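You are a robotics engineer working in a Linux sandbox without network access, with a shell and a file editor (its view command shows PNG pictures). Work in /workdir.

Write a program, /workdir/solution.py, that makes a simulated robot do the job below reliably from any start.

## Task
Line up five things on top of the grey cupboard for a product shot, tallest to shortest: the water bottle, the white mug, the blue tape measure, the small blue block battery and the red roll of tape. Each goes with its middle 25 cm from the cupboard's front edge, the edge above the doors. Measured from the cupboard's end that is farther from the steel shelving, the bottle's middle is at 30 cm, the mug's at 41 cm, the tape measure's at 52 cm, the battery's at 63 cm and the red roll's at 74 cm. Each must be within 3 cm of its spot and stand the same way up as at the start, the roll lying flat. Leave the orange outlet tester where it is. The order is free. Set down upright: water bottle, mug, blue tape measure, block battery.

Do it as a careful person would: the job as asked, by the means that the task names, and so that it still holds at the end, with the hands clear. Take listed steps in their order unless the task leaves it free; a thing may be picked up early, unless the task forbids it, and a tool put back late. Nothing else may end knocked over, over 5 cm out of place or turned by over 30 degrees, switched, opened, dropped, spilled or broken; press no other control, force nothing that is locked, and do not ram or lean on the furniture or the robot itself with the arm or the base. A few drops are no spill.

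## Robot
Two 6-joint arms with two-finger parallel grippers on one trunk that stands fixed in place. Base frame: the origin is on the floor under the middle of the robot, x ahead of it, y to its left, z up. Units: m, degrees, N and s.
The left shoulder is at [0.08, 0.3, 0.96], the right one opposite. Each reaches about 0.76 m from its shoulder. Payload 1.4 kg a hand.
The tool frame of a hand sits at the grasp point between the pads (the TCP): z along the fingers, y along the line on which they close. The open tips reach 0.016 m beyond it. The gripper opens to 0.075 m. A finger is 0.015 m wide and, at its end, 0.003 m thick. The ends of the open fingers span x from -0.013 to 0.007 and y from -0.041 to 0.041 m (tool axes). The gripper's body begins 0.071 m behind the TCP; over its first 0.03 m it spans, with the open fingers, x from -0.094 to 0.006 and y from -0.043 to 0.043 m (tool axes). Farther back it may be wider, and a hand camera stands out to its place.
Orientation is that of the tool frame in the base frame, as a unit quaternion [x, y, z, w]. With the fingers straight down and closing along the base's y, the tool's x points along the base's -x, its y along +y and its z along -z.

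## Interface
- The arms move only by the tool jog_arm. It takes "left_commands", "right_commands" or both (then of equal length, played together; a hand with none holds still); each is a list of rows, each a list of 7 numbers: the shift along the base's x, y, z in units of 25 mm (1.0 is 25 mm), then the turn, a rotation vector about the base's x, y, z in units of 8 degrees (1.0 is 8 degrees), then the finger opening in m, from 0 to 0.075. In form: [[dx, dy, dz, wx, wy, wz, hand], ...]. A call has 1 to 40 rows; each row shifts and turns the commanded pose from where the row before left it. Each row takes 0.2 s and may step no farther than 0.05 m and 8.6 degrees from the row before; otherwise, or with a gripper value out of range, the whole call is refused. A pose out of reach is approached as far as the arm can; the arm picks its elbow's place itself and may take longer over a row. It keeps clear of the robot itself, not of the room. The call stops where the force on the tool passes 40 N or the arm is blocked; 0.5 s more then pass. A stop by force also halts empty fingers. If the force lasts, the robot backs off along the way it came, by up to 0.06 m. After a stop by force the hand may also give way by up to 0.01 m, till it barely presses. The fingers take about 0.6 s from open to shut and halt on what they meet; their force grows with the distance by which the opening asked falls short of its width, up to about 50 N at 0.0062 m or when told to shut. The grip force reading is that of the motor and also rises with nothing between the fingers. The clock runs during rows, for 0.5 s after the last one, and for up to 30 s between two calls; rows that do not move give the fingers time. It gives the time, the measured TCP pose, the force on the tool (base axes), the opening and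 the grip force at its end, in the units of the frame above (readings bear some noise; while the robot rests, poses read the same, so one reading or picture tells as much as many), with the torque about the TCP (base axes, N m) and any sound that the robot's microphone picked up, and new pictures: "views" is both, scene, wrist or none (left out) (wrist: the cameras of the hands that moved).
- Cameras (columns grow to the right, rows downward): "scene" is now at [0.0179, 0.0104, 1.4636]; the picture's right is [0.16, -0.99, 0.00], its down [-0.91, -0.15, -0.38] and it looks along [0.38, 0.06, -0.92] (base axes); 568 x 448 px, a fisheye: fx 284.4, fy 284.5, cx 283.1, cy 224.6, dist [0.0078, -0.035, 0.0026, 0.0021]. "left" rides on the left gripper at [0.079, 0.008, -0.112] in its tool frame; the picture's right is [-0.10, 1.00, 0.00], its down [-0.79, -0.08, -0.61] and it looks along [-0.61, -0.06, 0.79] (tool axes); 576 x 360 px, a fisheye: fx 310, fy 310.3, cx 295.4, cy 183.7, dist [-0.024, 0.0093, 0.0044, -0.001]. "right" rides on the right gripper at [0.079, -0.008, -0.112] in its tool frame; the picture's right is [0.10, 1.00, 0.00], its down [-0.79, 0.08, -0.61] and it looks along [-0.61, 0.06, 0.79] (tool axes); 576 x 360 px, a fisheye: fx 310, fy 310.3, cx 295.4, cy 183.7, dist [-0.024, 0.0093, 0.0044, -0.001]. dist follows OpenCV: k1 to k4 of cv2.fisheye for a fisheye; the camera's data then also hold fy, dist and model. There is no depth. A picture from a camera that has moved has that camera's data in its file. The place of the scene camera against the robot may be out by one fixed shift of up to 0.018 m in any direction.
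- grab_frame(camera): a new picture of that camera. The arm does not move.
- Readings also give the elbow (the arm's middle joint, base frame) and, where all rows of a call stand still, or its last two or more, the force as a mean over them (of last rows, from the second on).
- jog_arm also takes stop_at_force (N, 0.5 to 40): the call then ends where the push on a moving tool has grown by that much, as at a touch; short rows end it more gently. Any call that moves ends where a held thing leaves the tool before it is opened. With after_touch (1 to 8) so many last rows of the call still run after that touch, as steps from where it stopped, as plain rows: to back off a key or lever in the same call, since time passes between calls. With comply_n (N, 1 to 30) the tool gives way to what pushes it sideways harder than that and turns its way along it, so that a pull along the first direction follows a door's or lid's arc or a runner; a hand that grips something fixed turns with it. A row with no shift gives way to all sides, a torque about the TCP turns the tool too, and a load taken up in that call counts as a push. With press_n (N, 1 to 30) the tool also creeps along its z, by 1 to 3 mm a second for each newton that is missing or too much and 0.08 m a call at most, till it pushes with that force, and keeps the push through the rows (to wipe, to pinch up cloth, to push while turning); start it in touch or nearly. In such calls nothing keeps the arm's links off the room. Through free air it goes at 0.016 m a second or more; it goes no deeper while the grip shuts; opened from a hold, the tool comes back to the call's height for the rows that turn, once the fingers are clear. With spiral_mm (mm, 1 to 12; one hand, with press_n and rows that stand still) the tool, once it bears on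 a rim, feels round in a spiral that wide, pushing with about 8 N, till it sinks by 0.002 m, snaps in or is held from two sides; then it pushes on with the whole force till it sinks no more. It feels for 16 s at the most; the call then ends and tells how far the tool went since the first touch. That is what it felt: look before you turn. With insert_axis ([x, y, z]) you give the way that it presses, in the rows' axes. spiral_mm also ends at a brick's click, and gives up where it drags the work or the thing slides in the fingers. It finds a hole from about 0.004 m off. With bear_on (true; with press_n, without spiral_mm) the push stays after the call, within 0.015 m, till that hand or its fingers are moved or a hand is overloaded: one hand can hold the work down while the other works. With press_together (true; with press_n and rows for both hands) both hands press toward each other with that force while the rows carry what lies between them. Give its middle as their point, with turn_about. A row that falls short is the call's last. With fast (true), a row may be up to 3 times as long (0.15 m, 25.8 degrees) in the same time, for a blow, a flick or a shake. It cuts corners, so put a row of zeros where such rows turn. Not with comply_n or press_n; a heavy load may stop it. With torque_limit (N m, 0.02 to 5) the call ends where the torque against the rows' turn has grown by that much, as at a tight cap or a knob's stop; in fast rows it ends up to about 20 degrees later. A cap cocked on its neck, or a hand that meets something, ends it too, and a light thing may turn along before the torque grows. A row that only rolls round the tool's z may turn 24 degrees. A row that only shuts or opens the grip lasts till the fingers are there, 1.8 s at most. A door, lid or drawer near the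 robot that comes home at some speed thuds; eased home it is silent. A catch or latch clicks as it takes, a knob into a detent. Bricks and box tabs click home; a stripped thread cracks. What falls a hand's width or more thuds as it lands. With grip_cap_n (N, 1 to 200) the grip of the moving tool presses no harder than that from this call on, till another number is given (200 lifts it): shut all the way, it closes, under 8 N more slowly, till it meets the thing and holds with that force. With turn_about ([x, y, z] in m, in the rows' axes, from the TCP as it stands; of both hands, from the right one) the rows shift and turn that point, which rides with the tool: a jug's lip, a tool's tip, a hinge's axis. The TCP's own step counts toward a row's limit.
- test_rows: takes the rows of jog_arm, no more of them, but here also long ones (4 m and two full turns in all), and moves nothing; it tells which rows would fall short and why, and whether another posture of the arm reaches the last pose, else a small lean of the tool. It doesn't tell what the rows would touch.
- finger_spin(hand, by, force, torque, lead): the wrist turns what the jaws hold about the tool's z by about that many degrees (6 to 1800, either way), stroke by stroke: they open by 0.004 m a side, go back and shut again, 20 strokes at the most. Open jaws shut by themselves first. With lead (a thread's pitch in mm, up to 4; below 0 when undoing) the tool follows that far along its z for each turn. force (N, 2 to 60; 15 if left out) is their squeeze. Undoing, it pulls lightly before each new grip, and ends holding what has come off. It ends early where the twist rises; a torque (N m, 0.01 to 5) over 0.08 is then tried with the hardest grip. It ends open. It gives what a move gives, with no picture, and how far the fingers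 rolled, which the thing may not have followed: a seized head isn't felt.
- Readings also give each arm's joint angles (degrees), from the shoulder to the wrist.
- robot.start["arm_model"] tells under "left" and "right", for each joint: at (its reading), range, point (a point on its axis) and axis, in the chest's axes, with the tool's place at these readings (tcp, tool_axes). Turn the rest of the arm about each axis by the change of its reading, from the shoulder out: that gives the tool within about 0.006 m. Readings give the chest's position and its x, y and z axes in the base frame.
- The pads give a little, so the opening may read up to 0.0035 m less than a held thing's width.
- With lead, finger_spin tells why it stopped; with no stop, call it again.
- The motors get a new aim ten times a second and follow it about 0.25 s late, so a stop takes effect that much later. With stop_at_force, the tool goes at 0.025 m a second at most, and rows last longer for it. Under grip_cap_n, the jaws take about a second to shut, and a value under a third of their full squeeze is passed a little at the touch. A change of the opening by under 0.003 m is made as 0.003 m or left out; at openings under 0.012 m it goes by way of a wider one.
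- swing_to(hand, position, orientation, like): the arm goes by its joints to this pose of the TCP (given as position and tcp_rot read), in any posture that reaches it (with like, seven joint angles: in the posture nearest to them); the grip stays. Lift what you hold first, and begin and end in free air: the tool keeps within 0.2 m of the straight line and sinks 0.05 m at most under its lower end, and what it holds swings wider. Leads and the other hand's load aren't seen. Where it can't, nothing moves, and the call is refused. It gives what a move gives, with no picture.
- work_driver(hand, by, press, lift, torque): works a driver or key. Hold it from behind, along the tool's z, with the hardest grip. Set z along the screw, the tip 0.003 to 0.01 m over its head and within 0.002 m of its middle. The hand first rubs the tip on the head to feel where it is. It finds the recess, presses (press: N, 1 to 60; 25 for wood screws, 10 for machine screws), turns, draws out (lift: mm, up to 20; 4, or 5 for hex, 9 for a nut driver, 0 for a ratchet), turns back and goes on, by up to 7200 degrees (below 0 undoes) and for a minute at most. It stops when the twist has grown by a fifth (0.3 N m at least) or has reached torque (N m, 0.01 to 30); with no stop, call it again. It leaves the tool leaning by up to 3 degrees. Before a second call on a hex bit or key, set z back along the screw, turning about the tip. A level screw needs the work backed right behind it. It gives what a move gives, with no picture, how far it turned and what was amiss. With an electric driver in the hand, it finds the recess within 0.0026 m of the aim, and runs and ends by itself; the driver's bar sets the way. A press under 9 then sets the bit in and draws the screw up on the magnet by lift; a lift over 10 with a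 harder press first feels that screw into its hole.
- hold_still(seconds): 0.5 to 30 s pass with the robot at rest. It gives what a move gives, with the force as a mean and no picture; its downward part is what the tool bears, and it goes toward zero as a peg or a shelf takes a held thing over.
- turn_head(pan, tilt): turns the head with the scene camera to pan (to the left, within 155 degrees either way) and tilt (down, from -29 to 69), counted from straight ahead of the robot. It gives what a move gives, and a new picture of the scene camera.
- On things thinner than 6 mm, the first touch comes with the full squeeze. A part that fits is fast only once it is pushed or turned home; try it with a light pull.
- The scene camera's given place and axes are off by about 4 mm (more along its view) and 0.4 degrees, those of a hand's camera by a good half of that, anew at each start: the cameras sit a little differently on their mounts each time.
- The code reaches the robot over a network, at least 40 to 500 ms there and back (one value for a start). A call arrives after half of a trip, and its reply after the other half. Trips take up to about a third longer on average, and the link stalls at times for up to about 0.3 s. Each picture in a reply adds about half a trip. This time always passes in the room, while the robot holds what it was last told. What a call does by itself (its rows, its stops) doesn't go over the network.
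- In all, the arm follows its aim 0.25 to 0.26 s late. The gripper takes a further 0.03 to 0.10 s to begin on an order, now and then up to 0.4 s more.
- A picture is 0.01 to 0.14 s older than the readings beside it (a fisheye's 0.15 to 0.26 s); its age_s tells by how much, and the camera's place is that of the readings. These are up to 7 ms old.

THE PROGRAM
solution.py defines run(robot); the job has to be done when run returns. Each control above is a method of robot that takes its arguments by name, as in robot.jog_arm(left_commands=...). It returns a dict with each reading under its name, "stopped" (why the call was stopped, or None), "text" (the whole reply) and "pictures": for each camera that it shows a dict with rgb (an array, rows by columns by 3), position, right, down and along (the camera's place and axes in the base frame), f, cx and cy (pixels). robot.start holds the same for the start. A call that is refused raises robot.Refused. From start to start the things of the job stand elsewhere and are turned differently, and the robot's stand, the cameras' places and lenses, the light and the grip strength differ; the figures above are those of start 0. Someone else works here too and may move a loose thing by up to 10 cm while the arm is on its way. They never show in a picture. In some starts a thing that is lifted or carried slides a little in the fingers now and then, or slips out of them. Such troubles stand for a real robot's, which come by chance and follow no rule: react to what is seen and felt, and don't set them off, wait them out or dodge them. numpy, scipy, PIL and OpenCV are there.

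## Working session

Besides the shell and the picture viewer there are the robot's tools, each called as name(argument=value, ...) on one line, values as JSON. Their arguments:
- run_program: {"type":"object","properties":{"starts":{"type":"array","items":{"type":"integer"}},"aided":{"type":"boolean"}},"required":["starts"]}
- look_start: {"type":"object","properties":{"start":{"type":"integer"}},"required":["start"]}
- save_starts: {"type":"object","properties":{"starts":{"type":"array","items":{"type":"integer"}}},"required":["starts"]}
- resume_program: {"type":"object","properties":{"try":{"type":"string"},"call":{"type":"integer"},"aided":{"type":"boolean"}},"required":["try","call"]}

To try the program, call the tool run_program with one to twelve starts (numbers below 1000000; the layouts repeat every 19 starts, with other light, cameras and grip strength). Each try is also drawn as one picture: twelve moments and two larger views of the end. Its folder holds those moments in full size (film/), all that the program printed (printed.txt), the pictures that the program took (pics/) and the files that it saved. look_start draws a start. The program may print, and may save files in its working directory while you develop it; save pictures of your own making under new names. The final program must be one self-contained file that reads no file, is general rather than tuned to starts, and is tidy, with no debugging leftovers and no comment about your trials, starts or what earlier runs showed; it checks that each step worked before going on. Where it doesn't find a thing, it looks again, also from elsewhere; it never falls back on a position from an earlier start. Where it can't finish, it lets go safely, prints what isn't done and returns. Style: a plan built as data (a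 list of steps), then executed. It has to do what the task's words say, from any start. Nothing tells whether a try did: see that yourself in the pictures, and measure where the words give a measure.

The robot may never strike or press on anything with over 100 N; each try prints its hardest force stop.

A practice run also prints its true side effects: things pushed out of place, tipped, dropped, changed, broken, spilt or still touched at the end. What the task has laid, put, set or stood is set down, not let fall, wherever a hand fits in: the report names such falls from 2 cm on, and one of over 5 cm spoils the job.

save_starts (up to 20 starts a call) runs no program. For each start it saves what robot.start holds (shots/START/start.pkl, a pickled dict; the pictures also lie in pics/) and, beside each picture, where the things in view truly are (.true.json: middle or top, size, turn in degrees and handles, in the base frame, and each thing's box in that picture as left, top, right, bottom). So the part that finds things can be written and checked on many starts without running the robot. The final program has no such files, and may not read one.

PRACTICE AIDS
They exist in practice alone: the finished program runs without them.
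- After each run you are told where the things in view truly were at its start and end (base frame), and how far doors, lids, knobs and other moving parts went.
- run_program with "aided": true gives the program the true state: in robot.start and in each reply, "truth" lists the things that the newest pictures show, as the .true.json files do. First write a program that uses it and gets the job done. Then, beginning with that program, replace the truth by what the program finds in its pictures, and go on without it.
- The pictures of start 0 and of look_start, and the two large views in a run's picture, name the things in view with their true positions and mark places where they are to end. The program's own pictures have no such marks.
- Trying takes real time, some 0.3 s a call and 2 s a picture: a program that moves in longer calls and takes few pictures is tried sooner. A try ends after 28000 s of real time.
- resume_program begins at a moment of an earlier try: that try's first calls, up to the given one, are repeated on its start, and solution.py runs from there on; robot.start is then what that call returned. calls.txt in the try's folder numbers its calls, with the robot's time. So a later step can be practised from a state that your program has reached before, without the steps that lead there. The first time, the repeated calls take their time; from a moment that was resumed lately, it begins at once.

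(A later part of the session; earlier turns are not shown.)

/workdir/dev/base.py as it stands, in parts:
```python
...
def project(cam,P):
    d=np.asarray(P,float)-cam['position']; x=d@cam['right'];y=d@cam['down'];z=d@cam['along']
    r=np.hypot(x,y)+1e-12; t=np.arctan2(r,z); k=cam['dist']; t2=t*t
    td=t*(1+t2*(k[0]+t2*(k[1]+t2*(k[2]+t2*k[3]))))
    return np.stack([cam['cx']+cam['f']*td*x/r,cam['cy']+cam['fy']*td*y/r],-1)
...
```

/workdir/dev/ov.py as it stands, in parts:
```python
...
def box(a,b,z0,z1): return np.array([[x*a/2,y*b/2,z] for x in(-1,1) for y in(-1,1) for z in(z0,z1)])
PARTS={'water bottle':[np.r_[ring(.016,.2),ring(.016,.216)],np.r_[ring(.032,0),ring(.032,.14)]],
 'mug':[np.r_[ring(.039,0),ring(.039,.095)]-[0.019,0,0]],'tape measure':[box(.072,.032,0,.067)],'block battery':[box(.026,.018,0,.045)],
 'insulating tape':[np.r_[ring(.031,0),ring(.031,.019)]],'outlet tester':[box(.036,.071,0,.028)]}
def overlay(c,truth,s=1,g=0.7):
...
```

View /workdir/pics/z.png

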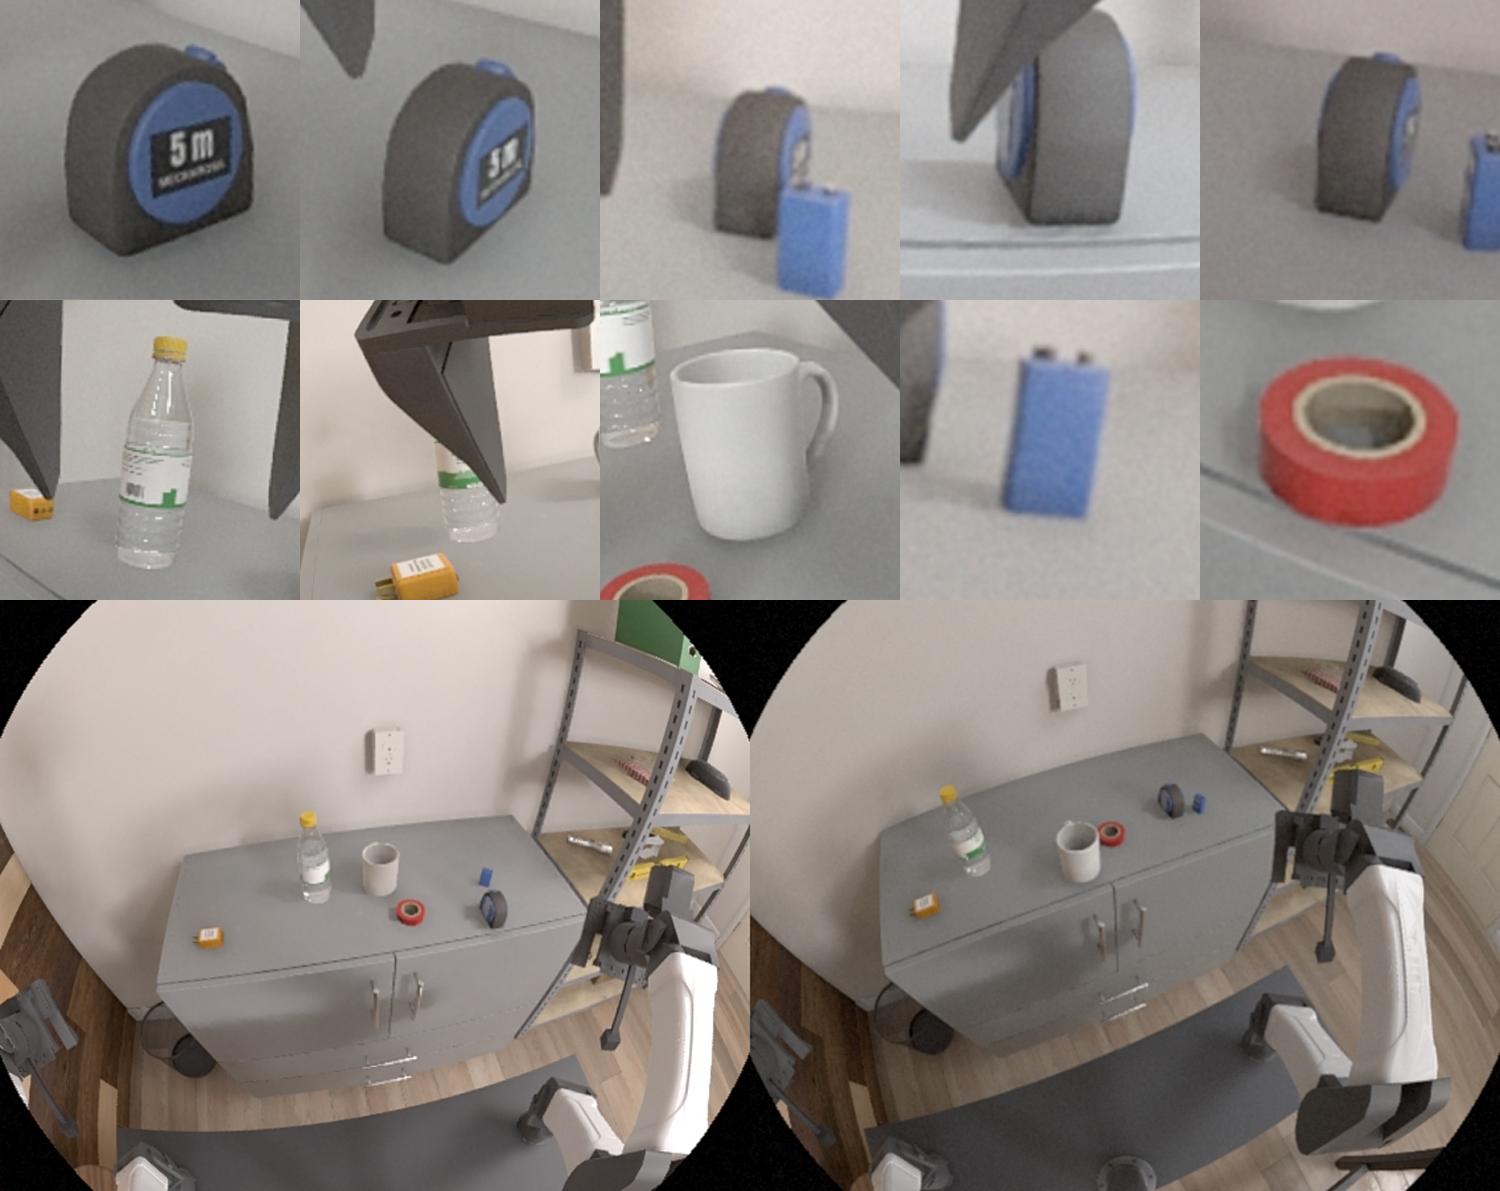

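```bash
mkdir -p /workdir/src; cd /workdir/src; cat > 00_head.py <<'E'
"""Line up five things on the cupboard, tallest to shortest.

The head camera maps the cupboard and the things on it.  A planner turns the map
into a list of steps, each of which takes one thing to one spot with one hand.  The
hand cameras tell where the hands truly are.  After every step the map is renewed,
and the plan is made afresh wherever the two no longer agree.

Units are metres and radians, in the robot's base frame.
"""
import heapq
import itertools
from dataclasses import dataclass, field, replace

import cv2
import numpy as np
from scipy.spatial.transform import Rotation

DEG = np.pi / 180
UP = np.array([0.0, 0.0, 1.0])
E
cat > 10_geometry.py <<'E'


# ---------------------------------------------------------------- geometry

def turn(axis, angle):
    """The rotation by an angle about the x, y or z axis (0, 1, 2)."""
    c, s = np.cos(angle), np.sin(angle)
    i, j = (axis + 1) % 3, (axis + 2) % 3
    rot = np.eye(3)
    rot[i, i], rot[i, j], rot[j, i], rot[j, j] = c, -s, s, c
    return rot


def wrap(angle, period=2 * np.pi):
    return (angle + period / 2) % period - period / 2


@dataclass
class Frame:
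    """A place and three axes (the columns of rot)."""
    pos: np.ndarray
    rot: np.ndarray

    def __matmul__(self, other):
        return Frame(self.pos + self.rot @ other.pos, self.rot @ other.rot)

    def __call__(self, points):
        return np.asarray(points) @ self.rot.T + self.pos

    def inverse(self):
        return Frame(-self.rot.T @ self.pos, self.rot.T)

    def shifted(self, shift):
        return Frame(self.pos + shift, self.rot)

    def moved(self, twist):
        """Shifted by twist[:3], and turned about its own origin by twist[3:]."""
        return Frame(self.pos + twist[:3], Rotation.from_rotvec(twist[3:]).as_matrix() @ self.rot)

    def twist_to(self, other):
        return np.r_[other.pos - self.pos, Rotation.from_matrix(other.rot @ self.rot.T).as_rotvec()]


def standing(pose):
    """The frame of something that stands on the cupboard at (x, y, yaw)."""
    return Frame(np.array([pose[0], pose[1], TOP]), turn(2, pose[2]))


def ring(radius, *heights, sides=24):
    a = np.arange(sides) * 2 * np.pi / sides
    return np.vstack([np.c_[radius * np.cos(a), radius * np.sin(a), np.full(sides, z)] for z in heights])


def block(xs, ys, zs):
    return np.array(list(itertools.product(xs, ys, zs)), float)


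def slab(profile, *ys):
    """An (x, z) profile, repeated at each y."""
    return np.array([[x, y, z] for x, z in profile for y in ys])


def arc(x, z, radius, start=0, end=360):
    return [(x + radius * np.cos(a), z + radius * np.sin(a)) for a in np.arange(start, end + 1, 15) * DEG]
E
cat > 20_things.py <<'E'


# ---------------------------------------------------------------- what is in the room

TOP = 0.88                      # height of the cupboard
LENGTH, DEPTH = 1.0, 0.43       # of its top, whose frame is in the middle of the front edge
DOOR = 0.0195                   # how far the doors stand out before that edge
RED, YELLOW, BLUE, DARK, EDGE, SEAM = range(6)      # what an outline shows as in a picture

CUPBOARD_LINES = [
    ((DEPTH, -LENGTH / 2, 0), (DEPTH, LENGTH / 2, 0), EDGE),
    ((0, LENGTH / 2, 0), (DEPTH, LENGTH / 2, 0), EDGE),
    ((0, -LENGTH / 2, 0), (DEPTH, -LENGTH / 2, 0), EDGE),
    ((0, -LENGTH / 2, 0), (0, LENGTH / 2, 0), SEAM),
    ((-DOOR, 0, -0.01), (-DOOR, 0, -0.3), SEAM),
]


@dataclass
class Mark:
    """A convex part of a thing whose outline can be seen; a flat one only from the side it faces."""
    points: np.ndarray
    cue: int
    weight: float = 1.0
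    facing: tuple = None


@dataclass
class Kind:
    """The shape of a thing, about the middle of its foot."""
    marks: list
    solids: list                # convex bodies that make it up
    period: float = 0.0         # the turn after which it looks the same; 0 if it is round


CAP = ring(0.016, 0.202, 0.216)
MUG = np.r_[ring(0.031, 0), ring(0.0355, 0.008), ring(0.039, 0.095)]
HANDLE = slab([(0.035, 0.02), (0.06, 0.035), (0.077, 0.06), (0.072, 0.082), (0.038, 0.088)], -0.006, 0.006)
CASE = np.r_[slab([(-0.033, 0), (0.031, 0)] + arc(-0.001, 0.032, 0.032, 0, 180), -0.0135, 0.0135),
             slab(arc(-0.001, 0.032, 0.025), -0.016, 0.016)]
BATTERY = block((-0.013, 0.013), (-0.0088, 0.0088), (0, 0.045))
ROLL = ring(0.031, 0, 0.019)
TESTER = block((-0.018, 0.018), (-0.026, 0.026), (0, 0.028))

KINDS = {
    'water bottle': Kind([Mark(CAP, YELLOW, 2), Mark(ring(0.032, 0.062, 0.118), EDGE)],
                         [ring(0.032, 0, 0.14), np.r_[ring(0.032, 0.14), ring(0.016, 0.19, 0.216)]]),
    'red roll': Kind([Mark(ROLL, RED)], [ROLL]),
    'outlet tester': Kind([Mark(TESTER, YELLOW)], [block((-0.018, 0.018), (-0.045, 0.045), (0, 0.028))], np.pi),
    'tape measure': Kind([Mark(CASE, DARK, 2)]
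                         + [Mark(slab(arc(-0.001, 0.032, 0.025), 0.016 * s), BLUE, 0.5, (0, s, 0)) for s in (-1, 1)],
                         [CASE], np.pi),
    'battery': Kind([Mark(BATTERY, BLUE)], [BATTERY], np.pi),
    'mug': Kind([Mark(MUG, EDGE, 2), Mark(ring(0.035, 0.095), EDGE, 1, (0, 0, 1))], [MUG, HANDLE]),
}
E
cat > 30_vision.py <<'E'


# ---------------------------------------------------------------- seeing

def edge_fields(rgb):
    """For each cue, a picture of complex numbers: the strength and direction of its outlines.

    A colour's field points out of the coloured thing.  Plain edges and seams have no
    inside, so their direction is held as a double angle.
    """
    im = cv2.GaussianBlur(rgb.astype(np.float32), (0, 0), 0.8)
    most, least = im.max(2), im.min(2)
    grey = (most - least < 0.25 * most) & (least > 60) & (most < 240)
    if grey.any():
        im *= 140 / np.median(im[grey], axis=0)
    r, g, b = im.transpose(2, 0, 1)
    level = im.mean(2) + 25
    light = np.log(level)

    def slope(cue, dx, dy):
        return cv2.Sobel(cue, cv2.CV_32F, dx, dy) / (8 if dx + dy == 1 else 4)

    def falling(cue):
        return -slope(cue, 1, 0) - 1j * slope(cue, 0, 1)

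    colours = [(r - g - abs(g - b)) / level * 8, (np.minimum(r, g) - b) / level * 11,
               (b - r) / level * 12, np.log(r + 25) * -11]
    edge = falling(light * 45)
    xx, yy, xy = slope(light, 2, 0), slope(light, 0, 2), slope(light, 1, 1)
    seam = (xx - yy + 2j * xy) * 50 * (xx + yy > 0)
    return np.array([falling(c) for c in colours] + [edge ** 2 / (abs(edge) + 1e-6), seam], np.complex64)


@dataclass
class Outline:
    """Points on the outlines that a camera should see, one row each."""
    points: np.ndarray          # in the room
    normal: np.ndarray          # in the picture, outward, as a complex number
    cue: np.ndarray
    weight: np.ndarray
    owner: np.ndarray

    def __getitem__(self, rows):
        return Outline(*(column[rows] for column in vars(self).values()))

    @staticmethod
    def join(outlines):
        return Outline(*map(np.concatenate, zip(*(vars(o).values() for o in outlines))))

    def direction(self):
        return np.where(self.cue >= EDGE, self.normal ** 2, self.normal)


class View:
    """A fisheye picture and where it was taken from.  Pixels are complex: column + i row."""

    def __init__(self, picture):
        axes = np.array([picture[k] for k in ('right', 'down', 'along')], float).T
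        self.camera = Frame(np.array(picture['position'], float), Rotation.from_matrix(axes).as_matrix())
        self.lens = [picture[k] for k in ('f', 'fy', 'cx', 'cy', 'dist')]
        self.height, self.width = picture['rgb'].shape[:2]
        self.sharp = edge_fields(picture['rgb'])
        self.blurred = {0: self.sharp / np.sqrt(1 + abs(self.sharp) ** 2)}
        self.blind = cv2.dilate(np.uint8(cv2.blur(picture['rgb'].max(2), (9, 9)) < 9), np.ones((15, 15), np.uint8))

    def pixels(self, points):
        fx, fy, cx, cy, dist = self.lens
        local = (points - self.camera.pos) @ self.camera.rot
        off = np.hypot(local[..., 0], local[..., 1]) + 1e-12
        angle = np.minimum(np.arctan2(off, local[..., 2]), 1.5)
        bent = angle * np.polyval([*dist[::-1], 1], angle ** 2) / off
        return cx + fx * bent * local[..., 0] + 1j * (cy + fy * bent * local[..., 1])

    def pixel_slopes(self, points):
        """How each point's pixel moves with the point's x, y and z."""
        return (self.pixels(points[:, None] + 1e-5 * np.eye(3)) - self.pixels(points)[:, None]) / 1e-5

    def camera_slopes(self, points):
        """How each point's pixel moves with a twist of the camera."""
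        slopes = self.pixel_slopes(points)
        return -np.c_[slopes, np.cross(points - self.camera.pos, slopes)]

    def index(self, pixels):
        """Row and column of the nearest pixel, and whether that is inside the picture."""
        col, row = np.rint(pixels.real).astype(int), np.rint(pixels.imag).astype(int)
        inside = (col > 2) & (col < self.width - 3) & (row > 2) & (row < self.height - 3)
        return row * inside, col * inside, inside

    def paint(self, image, points, value, margin=0):
        """Fill the outline of a convex body."""
        if ((points - self.camera.pos) @ self.camera.rot[:, 2]).max() > 0:
            points = np.vstack([points, (points[:, None] + points[::1 + len(points) // 12]).reshape(-1, 3) / 2])
            px = self.pixels(points)
            hull = cv2.convexHull(np.rint(np.c_[px.real, px.imag]).astype(np.int32))
            cv2.fillConvexPoly(image, hull, value)
            if margin:
                cv2.polylines(image, [hull], True, value, 2 * margin)

    def cover(self, poses):
        """For each pixel, how far off the nearest thing stands that it shows."""
        cover = np.full((self.height, self.width), np.inf, np.float32)
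        for name in sorted(set(poses) & set(KINDS), key=lambda n: -self.range(poses[n])):
            for solid in KINDS[name].solids:
                self.paint(cover, standing(poses[name])(solid), float(self.range(poses[name])), 2)
        cover[self.blind > 0] = 0
        return cover

    def range(self, pose):
        return np.hypot(pose[..., 0] - self.camera.pos[0], pose[..., 1] - self.camera.pos[1])

    def trace(self, starts, ends, count, cue, weight, owner):
        """Points spread evenly over the picture of a chain of straight pieces."""
        lengths = abs(self.pixels(ends) - self.pixels(starts)) + 1e-9
        along = (np.arange(count) + 0.5) / count * lengths.sum()
        piece = np.searchsorted(np.cumsum(lengths), along)
        share = 1 - (np.cumsum(lengths)[piece] - along) / lengths[piece]
        step = (ends - starts)[piece]
        points = starts[piece] + share[:, None] * step
        tangent = self.pixels(points + 1e-3 * step) - self.pixels(points) + 1e-15
        return Outline(points, -1j * tangent / abs(tangent), np.full(count, cue),
                       np.full(count, weight / count), np.full(count, owner, object))

    def outline(self, name, frame):
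        if name == 'cupboard':
            spans = [(frame([a]), frame([b]), np.linalg.norm(np.subtract(a, b)), cue) for a, b, cue in CUPBOARD_LINES]
            return Outline.join([self.trace(a, b, int(100 * size), cue, 2 * size, name) for a, b, size, cue in spans])
        parts = []
        for mark in KINDS[name].marks:
            points = frame(mark.points)
            sight = self.camera.pos - points.mean(0)
            if mark.facing is None or sight @ frame.rot @ mark.facing > 0.25 * np.linalg.norm(sight):
                px = self.pixels(points)
                hull = points[cv2.convexHull(np.float32(np.c_[px.real, px.imag]), returnPoints=False)[:, 0]]
                parts.append(self.trace(hull, np.roll(hull, -1, 0), 40, mark.cue, mark.weight, name))
        return Outline.join(parts)

    def visible(self, poses):
        """The outlines of the cupboard and the things, less what is hidden."""
        cover, parts = self.cover(poses), []
        for name, pose in poses.items():
            outline = self.outline(name, standing(pose))
            row, col, inside = self.index(self.pixels(outline.points))
            limit = np.inf if name == 'cupboard' else self.range(pose) - 1e-4
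            parts.append(outline[inside & (cover[row, col] >= limit)])
        return Outline.join(parts)

    def evidence(self, outline, pixels, blur=0):
        """From -1 to 1: how well the picture agrees with each point of an outline put at these pixels."""
        if blur not in self.blurred:
            self.blurred[blur] = np.array([cv2.GaussianBlur(f.real, (0, 0), blur) + 1j * cv2.GaussianBlur(f.imag, (0, 0), blur)
                                           for f in self.blurred[0] * (self.blind == 0)], np.complex64)
        row, col, inside = self.index(pixels)
        return (self.blurred[blur][outline.cue, row, col] * outline.direction().conj()).real * inside

    def nearest_edges(self, outline, reach):
        """For each point of an outline, how far out along its normal the picture has it, and how clearly."""
        steps = np.arange(-reach - 1, reach + 1.01, 0.5)
        px = self.pixels(outline.points)[:, None] + outline.normal[:, None] * steps
        cols = np.float32(px.real)
        rows = np.float32(px.imag.clip(0, self.height - 1) + outline.cue[:, None] * self.height)
        found = cv2.remap(self.sharp.view(np.float32).reshape(-1, self.width, 2), cols, rows, cv2.INTER_CUBIC)
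        profile = (found.view(np.complex64)[..., 0] * outline.direction().conj()[:, None]).real
        before, here, after = profile[:, :-4], profile[:, 2:-2], profile[:, 4:]
        peak = (here >= profile[:, 1:-3]) & (here >= profile[:, 3:-1]) & (here > 0)
        clear = peak * here / np.sqrt(1 + here ** 2)
        best = np.arange(len(px)), np.argmax(clear * np.exp(-0.5 * (steps[2:-2] / reach) ** 2), 1)
        fraction = (after - before)[best] / 2 / np.maximum((2 * here - before - after)[best], 1e-6)
        return steps[2:-2][best[1]] + fraction.clip(-0.5, 0.5), clear[best]

    def agreement(self, poses):
        """For each thing: the share of its outline that is in sight, and how well that part is matched."""
        seen, result = self.visible(poses), {}
        for name, pose in poses.items():
            part = seen[seen.owner == name]
            if len(part.points) < 4:
                result[name] = 0.0, 0.0
                continue
            off, clear = self.nearest_edges(part, 2)
            result[name] = (part.weight.sum() / self.outline(name, standing(pose)).weight.sum(),
                            np.average(clear * np.exp(-0.5 * (off / 1.5) ** 2), weights=part.weight))
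        return result

    def align(self, poses, spread, blurs=(8, 5, 3, 2, 1)):
        """Move the camera, within a covariance, to where the picture roughly fits the map."""
        random = np.random.default_rng(0)
        origin, doubt, scatter = self.camera, np.linalg.inv(spread), spread
        for blur in blurs:
            outline = self.visible(poses)
            twists = random.multivariate_normal(np.zeros(6), scatter, 3000)
            px = self.pixels(outline.points) + twists @ self.camera_slopes(outline.points).T
            away = twists + origin.twist_to(self.camera)
            score = (self.evidence(outline, px, blur) @ outline.weight * max(1, blur / 1.5)
                     - 0.03 * np.einsum('ij,jk,ik->i', away, doubt, away))
            best = twists[np.argsort(-score)[:40]]
            self.camera = self.camera.moved(best[:10].mean(0))
            scatter = 1.5 * np.cov(best.T) + 0.02 * scatter

    def fit(self, poses, freedom, origin, spread, reaches=(4, 3, 2, 2)):
        """Fit the camera and the things' poses to the picture.

        freedom gives the standard deviations (x, y, yaw) of the things that may move, and spread the
        covariance of the camera about origin.  Returns the poses and the covariance of the camera.
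        """
        names, now = list(freedom), dict(poses)
        prior = np.diag(np.r_[np.zeros(6), [1 / s ** 2 for n in names for s in freedom[n]]])
        prior[:6, :6] = np.linalg.inv(spread)
        information = prior
        for reach in reaches:
            outline = self.visible(now)
            if len(outline.points) == 0:
                break
            off, clear = self.nearest_edges(outline, reach)
            slopes = (self.camera_slopes(outline.points) * outline.normal.conj()[:, None]).real
            columns = [slopes]
            for name in names:
                spin = np.cross(UP, outline.points - standing(now[name]).pos)
                own = np.c_[-slopes[:, :2], -(slopes[:, :3] * spin).sum(1)]
                columns.append(own * (outline.owner == name)[:, None])
            slopes = np.hstack(columns)
            away = np.concatenate([origin.twist_to(self.camera)] + [now[n] - poses[n] for n in names])
            step = np.zeros(len(prior))
            for _ in range(4):
                weight = 30 * outline.weight * clear ** 2 / (1 + ((off - slopes @ step) / (0.35 * reach)) ** 2) ** 2
                information = prior + slopes.T * weight @ slopes
                step = np.linalg.solve(information, slopes.T * weight @ off - prior @ away)
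            self.camera = self.camera.moved(step[:6])
            for name, change in zip(names, step[6:].reshape(-1, 3)):
                now[name] = now[name] + change
        return now, np.linalg.inv(information)[:6, :6]

    def search(self, name, cells, yaws, others, cell=0.05, step=0.004):
        """The best pose of a thing in square cells with these middles, given where the others are."""
        ticks = np.arange(-cell / 2, cell / 2, step)
        shifts = block(ticks, ticks, [0])
        cover, best = self.cover(others), (-np.inf, None)
        for middle, yaw in itertools.product(cells, yaws):
            poses = np.r_[middle, yaw] + shifts
            outline = self.outline(name, standing(np.r_[middle, yaw]))
            px = self.pixels(outline.points) + shifts @ self.pixel_slopes(outline.points).T
            row, col, inside = self.index(px)
            shown = inside & (cover[row, col] > self.range(poses)[:, None])
            score = (self.evidence(outline, px) * shown) @ outline.weight / (
                0.75 * shown @ outline.weight + 0.25 * outline.weight.sum())
            for other, pose in others.items():
                if other in KINDS:
                    score[np.hypot(*(poses - pose)[:, :2].T) < girth(name) + girth(other) - 0.008] = -1
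            if score.max() > best[0]:
                best = score.max(), poses[score.argmax()]
        return best


def girth(name):
    """How near to its middle another thing can come."""
    return np.abs(KINDS[name].solids[0][:, :2]).max(0).min()
E
cd ../dev; cat > lib.py <<'E'
import glob,pickle,sys,time,os
_src=''.join(open(f).read() for f in sorted(glob.glob('/workdir/src/*.py')))
open('/workdir/dev/sol.py','w').write(_src)
from sol import *
import sol
np.set_printoptions(precision=4,suppress=True,linewidth=170)
NAME={'water bottle':'water bottle','mug':'mug','tape measure':'tape measure','block battery':'battery','insulating tape':'red roll','outlet tester':'outlet tester'}
def true_poses(T):
    if isinstance(T,list): T={t['name']:t for t in T}
    P={}
    for n,t in T.items():
        if n in NAME:
            p=np.array([*t['centre'][:2],t['yaw']*DEG])
            if n=='mug': p[:2]-=0.019*np.array([np.cos(p[2]),np.sin(p[2])])
            if n=='outlet tester': p[1]-=0.009
            P[NAME[n]]=p
        if 'top' in t and 'cupboard' in n: P['cupboard']=np.array([0.4675,t['top'][1],0])
    return P
def truths(log):
    T={};out=[]
    for t,r in log:
        T={**T,**{x['name']:x for x in r.get('truth',[])}};out.append(T)
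    return out
def gam(im,g=0.7): return (255*(im/255)**g).astype(np.uint8)
def draw(view,rgb,poses,s=2,g=.7):
    im=cv2.resize(gam(rgb,g),None,fx=s,fy=s,interpolation=cv2.INTER_CUBIC)
    o=view.visible(poses); px=view.pixels(o.points)
    if len(px):
        off,cl=view.nearest_edges(o,2)
        for p,c,f in zip(px,cl,off):
            cv2.circle(im,(int(((p.real+.5)*s-.5)*16),int(((p.imag+.5)*s-.5)*16)),int(12+s*2),(0,255,0) if c>.4 and abs(f)<1.2 else (255,0,0),-1,cv2.LINE_AA,4)
    return im
def sheet(ims,cols,out='/workdir/pics/z.png',labels=None):
    h=max(i.shape[0] for i in ims);w=max(i.shape[1] for i in ims); rows=-(-len(ims)//cols); W=np.zeros((rows*h,cols*w,3),np.uint8)
    for k,im in enumerate(ims):
        im=np.ascontiguousarray(im)
        if labels: cv2.putText(im,str(labels[k]),(4,16),0,0.5,(255,255,0),1,cv2.LINE_AA)
        W[k//cols*h:k//cols*h+im.shape[0],k%cols*w:k%cols*w+im.shape[1]]=im
    cv2.imwrite(out,W[...,::-1])
def cov(t,r): return np.diag([t*t]*3+[(r*DEG)**2]*3)
E
cat > t.py <<'E'
from lib import *
ims=[]
for s in range(1,13):
    log=pickle.load(open(f'../runs/005_start{s}/log.pkl','rb')); P=true_poses(truths(log)[-1])
    out=[]
    for i in (5,6):
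        pic=log[i][1]['pictures']['scene']; t0=time.time(); v=View(pic); o=v.camera
        v.align(P,cov(.012,.5)); Q,C=v.fit(P,{},o,cov(.02,1))
        out.append(o.twist_to(v.camera)*([1000]*3+[1/DEG]*3))
        if i==5: ag=v.agreement(P)
        if i==5 and s in(2,3): ims.append(draw(v,pic['rgb'],P,4)[520:1250,420:2000])
    print(s,out[0].round(1),out[1].round(1),' '.join('%s %.2f'%(n[:3],a[1]) for n,a in sorted(ag.items())),'%.1f'%(time.time()-t0))
sheet(ims,1)
E
python3 t.py
```

```text
1 [10.4  7.4 -5.1 -0.2  0.2 -0. ] [10.2  6.5 -4.  -0.1  0.3  0. ] bat 0.73 cup 0.95 mug 0.68 out 0.46 red 0.77 tap 0.62 wat 0.72 0.4
2 [17.5 -9.9 -9.1 -0.1  0.  -0.3] [ 15.3 -10.6  -9.5  -0.2   0.1  -0.2] bat 0.64 cup 0.96 mug 0.81 out 0.45 red 0.78 tap 0.63 wat 0.75 0.4
3 [ 9.4  0.  -2.2 -0.3  0.1 -0.4] [ 8.8  0.8 -2.1 -0.3  0.2 -0.2] bat 0.79 cup 0.95 mug 0.86 out 0.52 red 0.78 tap 0.63 wat 0.73 0.4
4 [ 1.6  7.4 -2.7 -0.1  0.3 -0. ] [ 0.4  6.3 -2.7 -0.1  0.3  0.1] bat 0.65 cup 0.94 mug 0.78 out 0.49 red 0.78 tap 0.64 wat 0.77 0.4
5 [-2.5 -5.  -1.8  0.2  0.3 -0. ] [-2.9 -3.  -1.3  0.1  0.1 -0.1] bat 0.54 cup 0.94 mug 0.78 out 0.49 red 0.77 tap 0.64 wat 0.78 0.4
6 [-7.8  4.4 -8.8 -0.3  0.5  0. ] [-8.8  4.2 -7.9 -0.2  0.5  0.2] bat 0.71 cup 0.95 mug 0.75 out 0.46 red 0.73 tap 0.63 wat 0.71 0.4
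7 [12.8  0.4  0.3 -0.   0.4  0.2] [12.6 -1.5  0.8  0.1  0.2  0.4] bat 0.55 cup 0.95 mug 0.70 out 0.42 red 0.72 tap 0.63 wat 0.74 0.4
8 [ 5.2 -9.8 -4.3  0.   0.3 -0.2] [ 4.  -7.8 -3.8 -0.1  0.3 -0.2] bat 0.70 cup 0.95 mug 0.79 out 0.49 red 0.76 tap 0.64 wat 0.75 0.5
9 [-0.5 -3.5 -5.7 -0.4  0.5  0.3] [-1.1 -4.  -5.2 -0.3  0.4  0.6] bat 0.63 cup 0.95 mug 0.86 out 0.49 red 0.74 tap 0.64 wat 0.73 0.4
10 [ 3.9  5.3  3.4 -0.   0.  -0.1] [ 3.8  6.3  4.6 -0.1  0.  -0.1] bat 0.76 cup 0.96 mug 0.77 out 0.49 red 0.73 tap 0.61 wat 0.73 0.4
11 [ 5.1  9.8 -1.8 -0.5  0.8 -0.1] [ 4.3 10.  -0.1 -0.4  0.7 -0. ] bat 0.74 cup 0.95 mug 0.73 out 0.50 red 0.79 tap 0.64 wat 0.76 0.4
12 [ 8.1 -7.4 -3.8 -0.4 -0.  -0.2] [ 8.8 -8.8 -1.1 -0.4  0.2 -0.1] bat 0.76 cup 0.96 mug 0.78 out 0.52 red 0.81 tap 0.67 wat 0.75 0.5
```

View /workdir/pics/z.png

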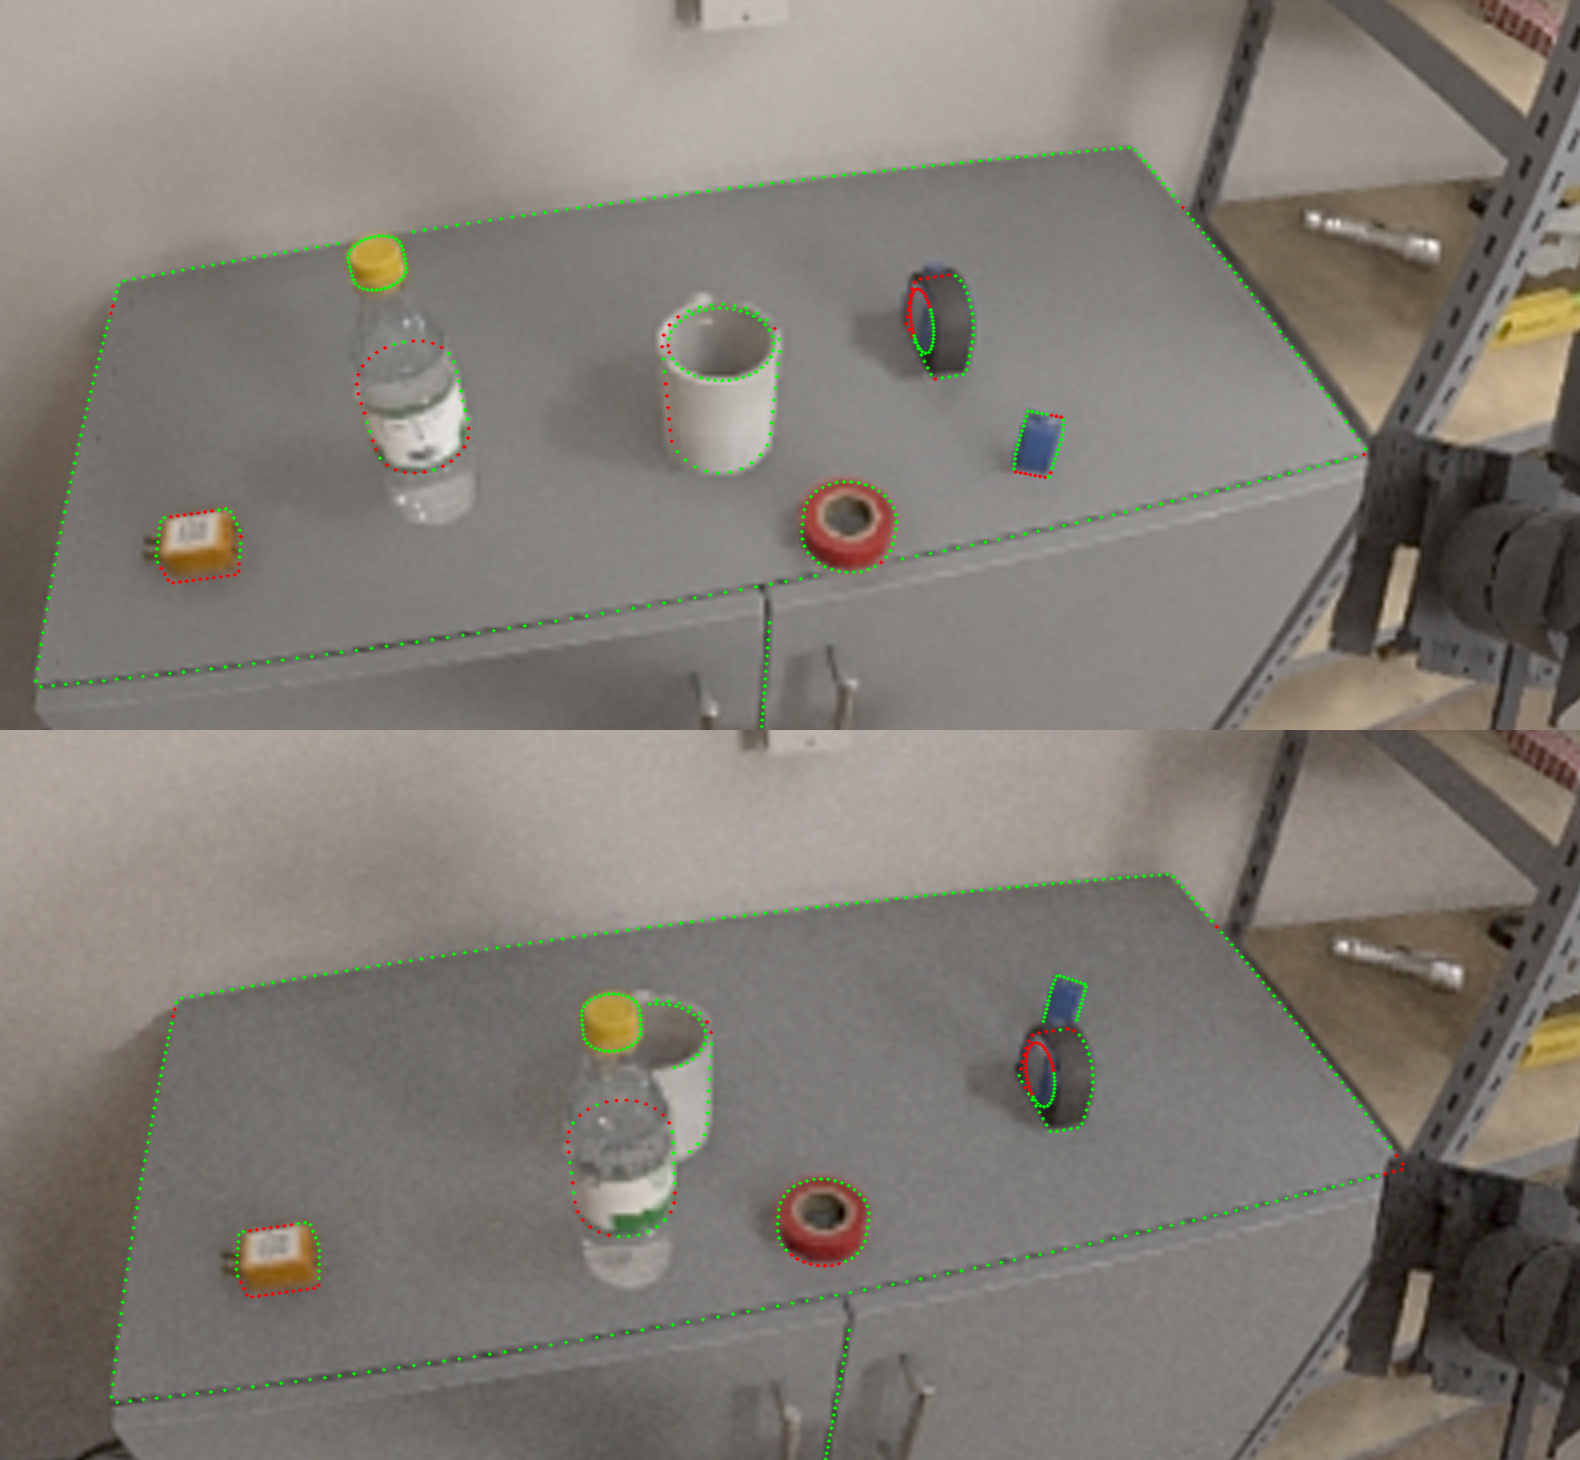

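```bash
cd /workdir/src; cat > 40_kinematics.py <<'E'


# ---------------------------------------------------------------- the arms' build

SIDES = {'left': 1, 'right': -1}
OFFSET, UPPER_ARM, FOREARM, WRIST = 0.02, 0.264, 0.2522, 0.074
FLANGE = np.array([0.044, 0, 0.1663])               # from the wrist to the grasp point, in tool axes
FINGERS_DOWN = np.diag([-1.0, 1.0, -1.0])
WIDEST = 0.075

# A finger, with y counted outward from its pad, and the gripper's body behind it; tool axes.
FINGER = np.array([(0.004, 0.001, 0.016), (0.005, 0.006, 0), (-0.004, 0, 0.016), (-0.018, 0, 0), (0.006, 0, -0.052),
                   (0.006, 0.024, -0.058), (-0.005, 0.034, -0.062), (-0.06, 0, -0.06), (-0.06, 0.02, -0.062)])
PALM = block((-0.094, 0.006), (-0.048, 0.048), (-0.1, -0.058))


def pointing(yaw, pitch):
    """Tool axes with the fingers pointing along yaw, pitch below the level, and closing level."""
    return turn(2, yaw) @ turn(1, pitch - np.pi / 2) @ FINGERS_DOWN


def shoulder(side):
    return np.array([0.06, 0.3 * SIDES[side], 0.96])


def forward(side, joints):
    """The tool's frame, and a point on each joint's axis and that axis."""
    rot, point, points, axes = np.eye(3), shoulder(side), [], []
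    links = [(2, (OFFSET, 0, 0)), (1, (0, 0, UPPER_ARM)), (1, (0, 0, FOREARM)), (1, (0, 0, WRIST)), (0, (0, 0, 0))]
    for angle, (axis, link) in zip(joints, links):
        points.append(point)
        axes.append(rot[:, axis])
        rot = rot @ turn(axis, angle)
        point = point + rot @ link
    rot = rot @ turn(2, joints[5])
    return Frame(point + rot @ FLANGE, rot), np.array(points + [point]), np.array(axes + [rot[:, 2]])


def inverse(side, tool):
    """The joints that put the tool there, and how much farther the arm could stretch."""
    wrist = tool(-FLANGE) - shoulder(side)
    swing = np.arctan2(wrist[1], wrist[0])
    rot = turn(2, -swing) @ tool.rot
    lean = np.arctan2(rot[0, 2], rot[2, 2]) % (2 * np.pi)
    out, up = np.hypot(wrist[0], wrist[1]) - OFFSET - WRIST * np.sin(lean), wrist[2] - WRIST * np.cos(lean)
    span = np.hypot(out, up)
    elbow = np.arccos(np.clip((span ** 2 - UPPER_ARM ** 2 - FOREARM ** 2) / (2 * UPPER_ARM * FOREARM), -1, 1))
    lift = np.arctan2(out, up) - np.arctan2(FOREARM * np.sin(elbow), UPPER_ARM + FOREARM * np.cos(elbow))
    sway = -np.arcsin(rot[1, 2])
    rest = (turn(1, lean) @ turn(0, sway)).T @ rot
    joints = np.array([swing, lift, elbow, lean - lift - elbow, sway, np.arctan2(rest[1, 0], rest[0, 0])])
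    return joints, UPPER_ARM + FOREARM - span


def jacobian(side, joints):
    """The tool's twist for a small turn of each joint (one column each)."""
    tool, points, axes = forward(side, joints)
    return np.vstack([np.cross(axes, tool.pos - points).T, axes.T])


def fingers(opening):
    return [(FINGER + [0, opening / 2, 0]) * [1, s, 1] for s in (1, -1)]


def tool_reading(reply, side):
    return Frame(np.array(reply[side + '_position'], float), Rotation.from_quat(reply[side + '_tcp_rot']).as_matrix())


def hand_view(reply, side):
    """The picture of a hand's camera with that hand blanked out, and where the camera sits on the tool."""
    view, tool = View(reply['pictures'][side]), tool_reading(reply, side)
    for body in fingers(reply[side + '_gripper_width']) + [block((-0.094, 0.006), (-0.07, 0.07), (-0.08, -0.058))]:
        view.paint(view.blind, tool(body), 1, 6)
    return view, tool.inverse() @ view.camera
E
cd ../dev; cat > cal.py <<'E'
from lib import *
ims=[];D=[]
for s in range(1,13):
    log=pickle.load(open(f'../runs/005_start{s}/log.pkl','rb')); P=true_poses(truths(log)[-1]); line=''
    for i,(t,r) in enumerate(log):
        if t!='cal': continue
        h=list(r['pictures'])[0]; v,mount=hand_view(r,h); o=v.camera; tool=tool_reading(r,h)
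        q=inverse(h,tool)[0]; assert abs(forward(h,q)[0].twist_to(tool)).max()<1e-6
        J=jacobian(h,q); A=np.eye(6); A[:3,3:]=np.cross(np.eye(3),o.pos-tool.pos).T
        S=A@J@np.diag((np.array([1,1,1,2,2,2])*DEG)**2)@J.T@A.T+cov(.004,.4)
        v.align(P,S*1.5); Q,C=v.fit(P,{},o,S*4)
        ag=v.agreement(P); w=sum(a[0] for a in ag.values()); sc=sum(a[0]*a[1] for a in ag.values())/max(w,1e-6)
        line+=' %d:%.1f/%.2f'%(i,w,sc)
        D.append(dict(s=s,i=i,h=h,q=q,tool=tool,mount=mount,cam=v.camera,C=C,w=w,sc=sc,prev=inverse(h,tool_reading(log[i-1][1],h))[0]))
        if s==2 and i in(8,14,15,17,18,19): ims.append(draw(v,r['pictures'][h]['rgb'],P,2)[::-1,::-1][150:,:])
    print(s,line)
pickle.dump(D,open('cal.pkl','wb'))
sheet([cv2.resize(i,None,fx=.8,fy=.8,interpolation=cv2.INTER_AREA) for i in ims],2)
E
time python3 cal.py
```

```text
1  7:5.1/0.56 8:4.4/0.57 9:4.1/0.48 10:3.3/0.54 11:2.4/0.56 14:5.4/0.55 15:3.9/0.49 16:5.6/0.55 17:5.6/0.57 18:4.7/0.57 19:1.6/0.47 20:0.2/0.53
2  7:5.1/0.61 8:4.7/0.55 9:4.2/0.53 10:4.1/0.55 11:1.5/0.51 14:5.6/0.63 15:3.5/0.61 16:4.6/0.51 17:5.9/0.61 18:5.6/0.62 19:1.7/0.62 20:0.3/0.80
3  7:4.6/0.61 8:4.1/0.57 9:3.7/0.48 10:3.4/0.56 11:2.4/0.74 14:5.3/0.59 15:3.2/0.55 16:4.6/0.47 17:6.0/0.62 18:5.1/0.57 19:1.6/0.49 20:0.2/0.55
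4  7:5.4/0.58 8:5.4/0.60 9:5.1/0.51 10:5.5/0.55 11:3.5/0.61 14:5.5/0.56 15:3.6/0.51 16:4.6/0.42 17:5.9/0.53 18:5.2/0.56 19:2.2/0.57 20:0.6/0.72
5  7:5.1/0.60 8:4.8/0.56 9:4.5/0.50 10:4.7/0.57 11:1.9/0.51 14:5.4/0.52 15:3.7/0.48 16:5.1/0.42 17:6.1/0.52 18:5.0/0.56 19:2.5/0.58 20:0.5/0.81
6  7:5.1/0.44 8:5.9/0.45 9:4.9/0.40 10:5.2/0.52 11:3.2/0.51 14:5.4/0.56 15:3.5/0.56 16:3.2/0.51 17:5.4/0.57 18:4.6/0.59 19:1.4/0.53 20:0.5/0.84
7  7:4.1/0.59 8:3.6/0.59 9:3.6/0.53 10:3.0/0.56 11:1.7/0.59 14:5.5/0.55 15:3.5/0.56 16:5.2/0.46 17:6.0/0.59 18:5.0/0.56 19:1.3/0.67 20:0.3/0.89
8  7:4.5/0.61 8:4.4/0.60 9:3.7/0.55 10:3.2/0.55 11:2.6/0.64 14:5.5/0.57 15:3.0/0.52 16:5.2/0.53 17:5.6/0.55 18:3.3/0.59 19:2.3/0.66 20:0.1/0.89
9  7:4.3/0.50 8:4.7/0.50 9:4.2/0.48 10:4.3/0.45 11:2.3/0.62 14:5.2/0.59 15:3.4/0.56 16:5.3/0.49 17:5.8/0.48 18:3.4/0.56 19:1.7/0.71 20:0.1/0.56
10  7:4.5/0.49 8:4.6/0.50 9:3.9/0.41 10:4.8/0.50 11:2.1/0.59 14:5.6/0.59 15:5.1/0.54 16:5.4/0.50 17:5.8/0.59 18:5.8/0.59 19:2.1/0.45 20:0.2/0.83
11  7:5.3/0.55 8:5.1/0.54 9:4.1/0.49 10:2.7/0.49 11:2.2/0.61 14:5.2/0.59 15:3.2/0.62 16:4.4/0.43 17:5.4/0.61 18:4.1/0.58 19:1.8/0.51 20:0.3/0.83
12  7:5.5/0.58 8:6.0/0.56 9:4.4/0.49 10:3.7/0.52 11:1.8/0.59 14:5.3/0.61 15:4.3/0.56 16:4.9/0.55 17:5.7/0.61 18:4.1/0.63 19:1.4/0.72 20:0.3/0.90
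real	0m41.762s
user	1m21.092s
sys	0m1.408s
```

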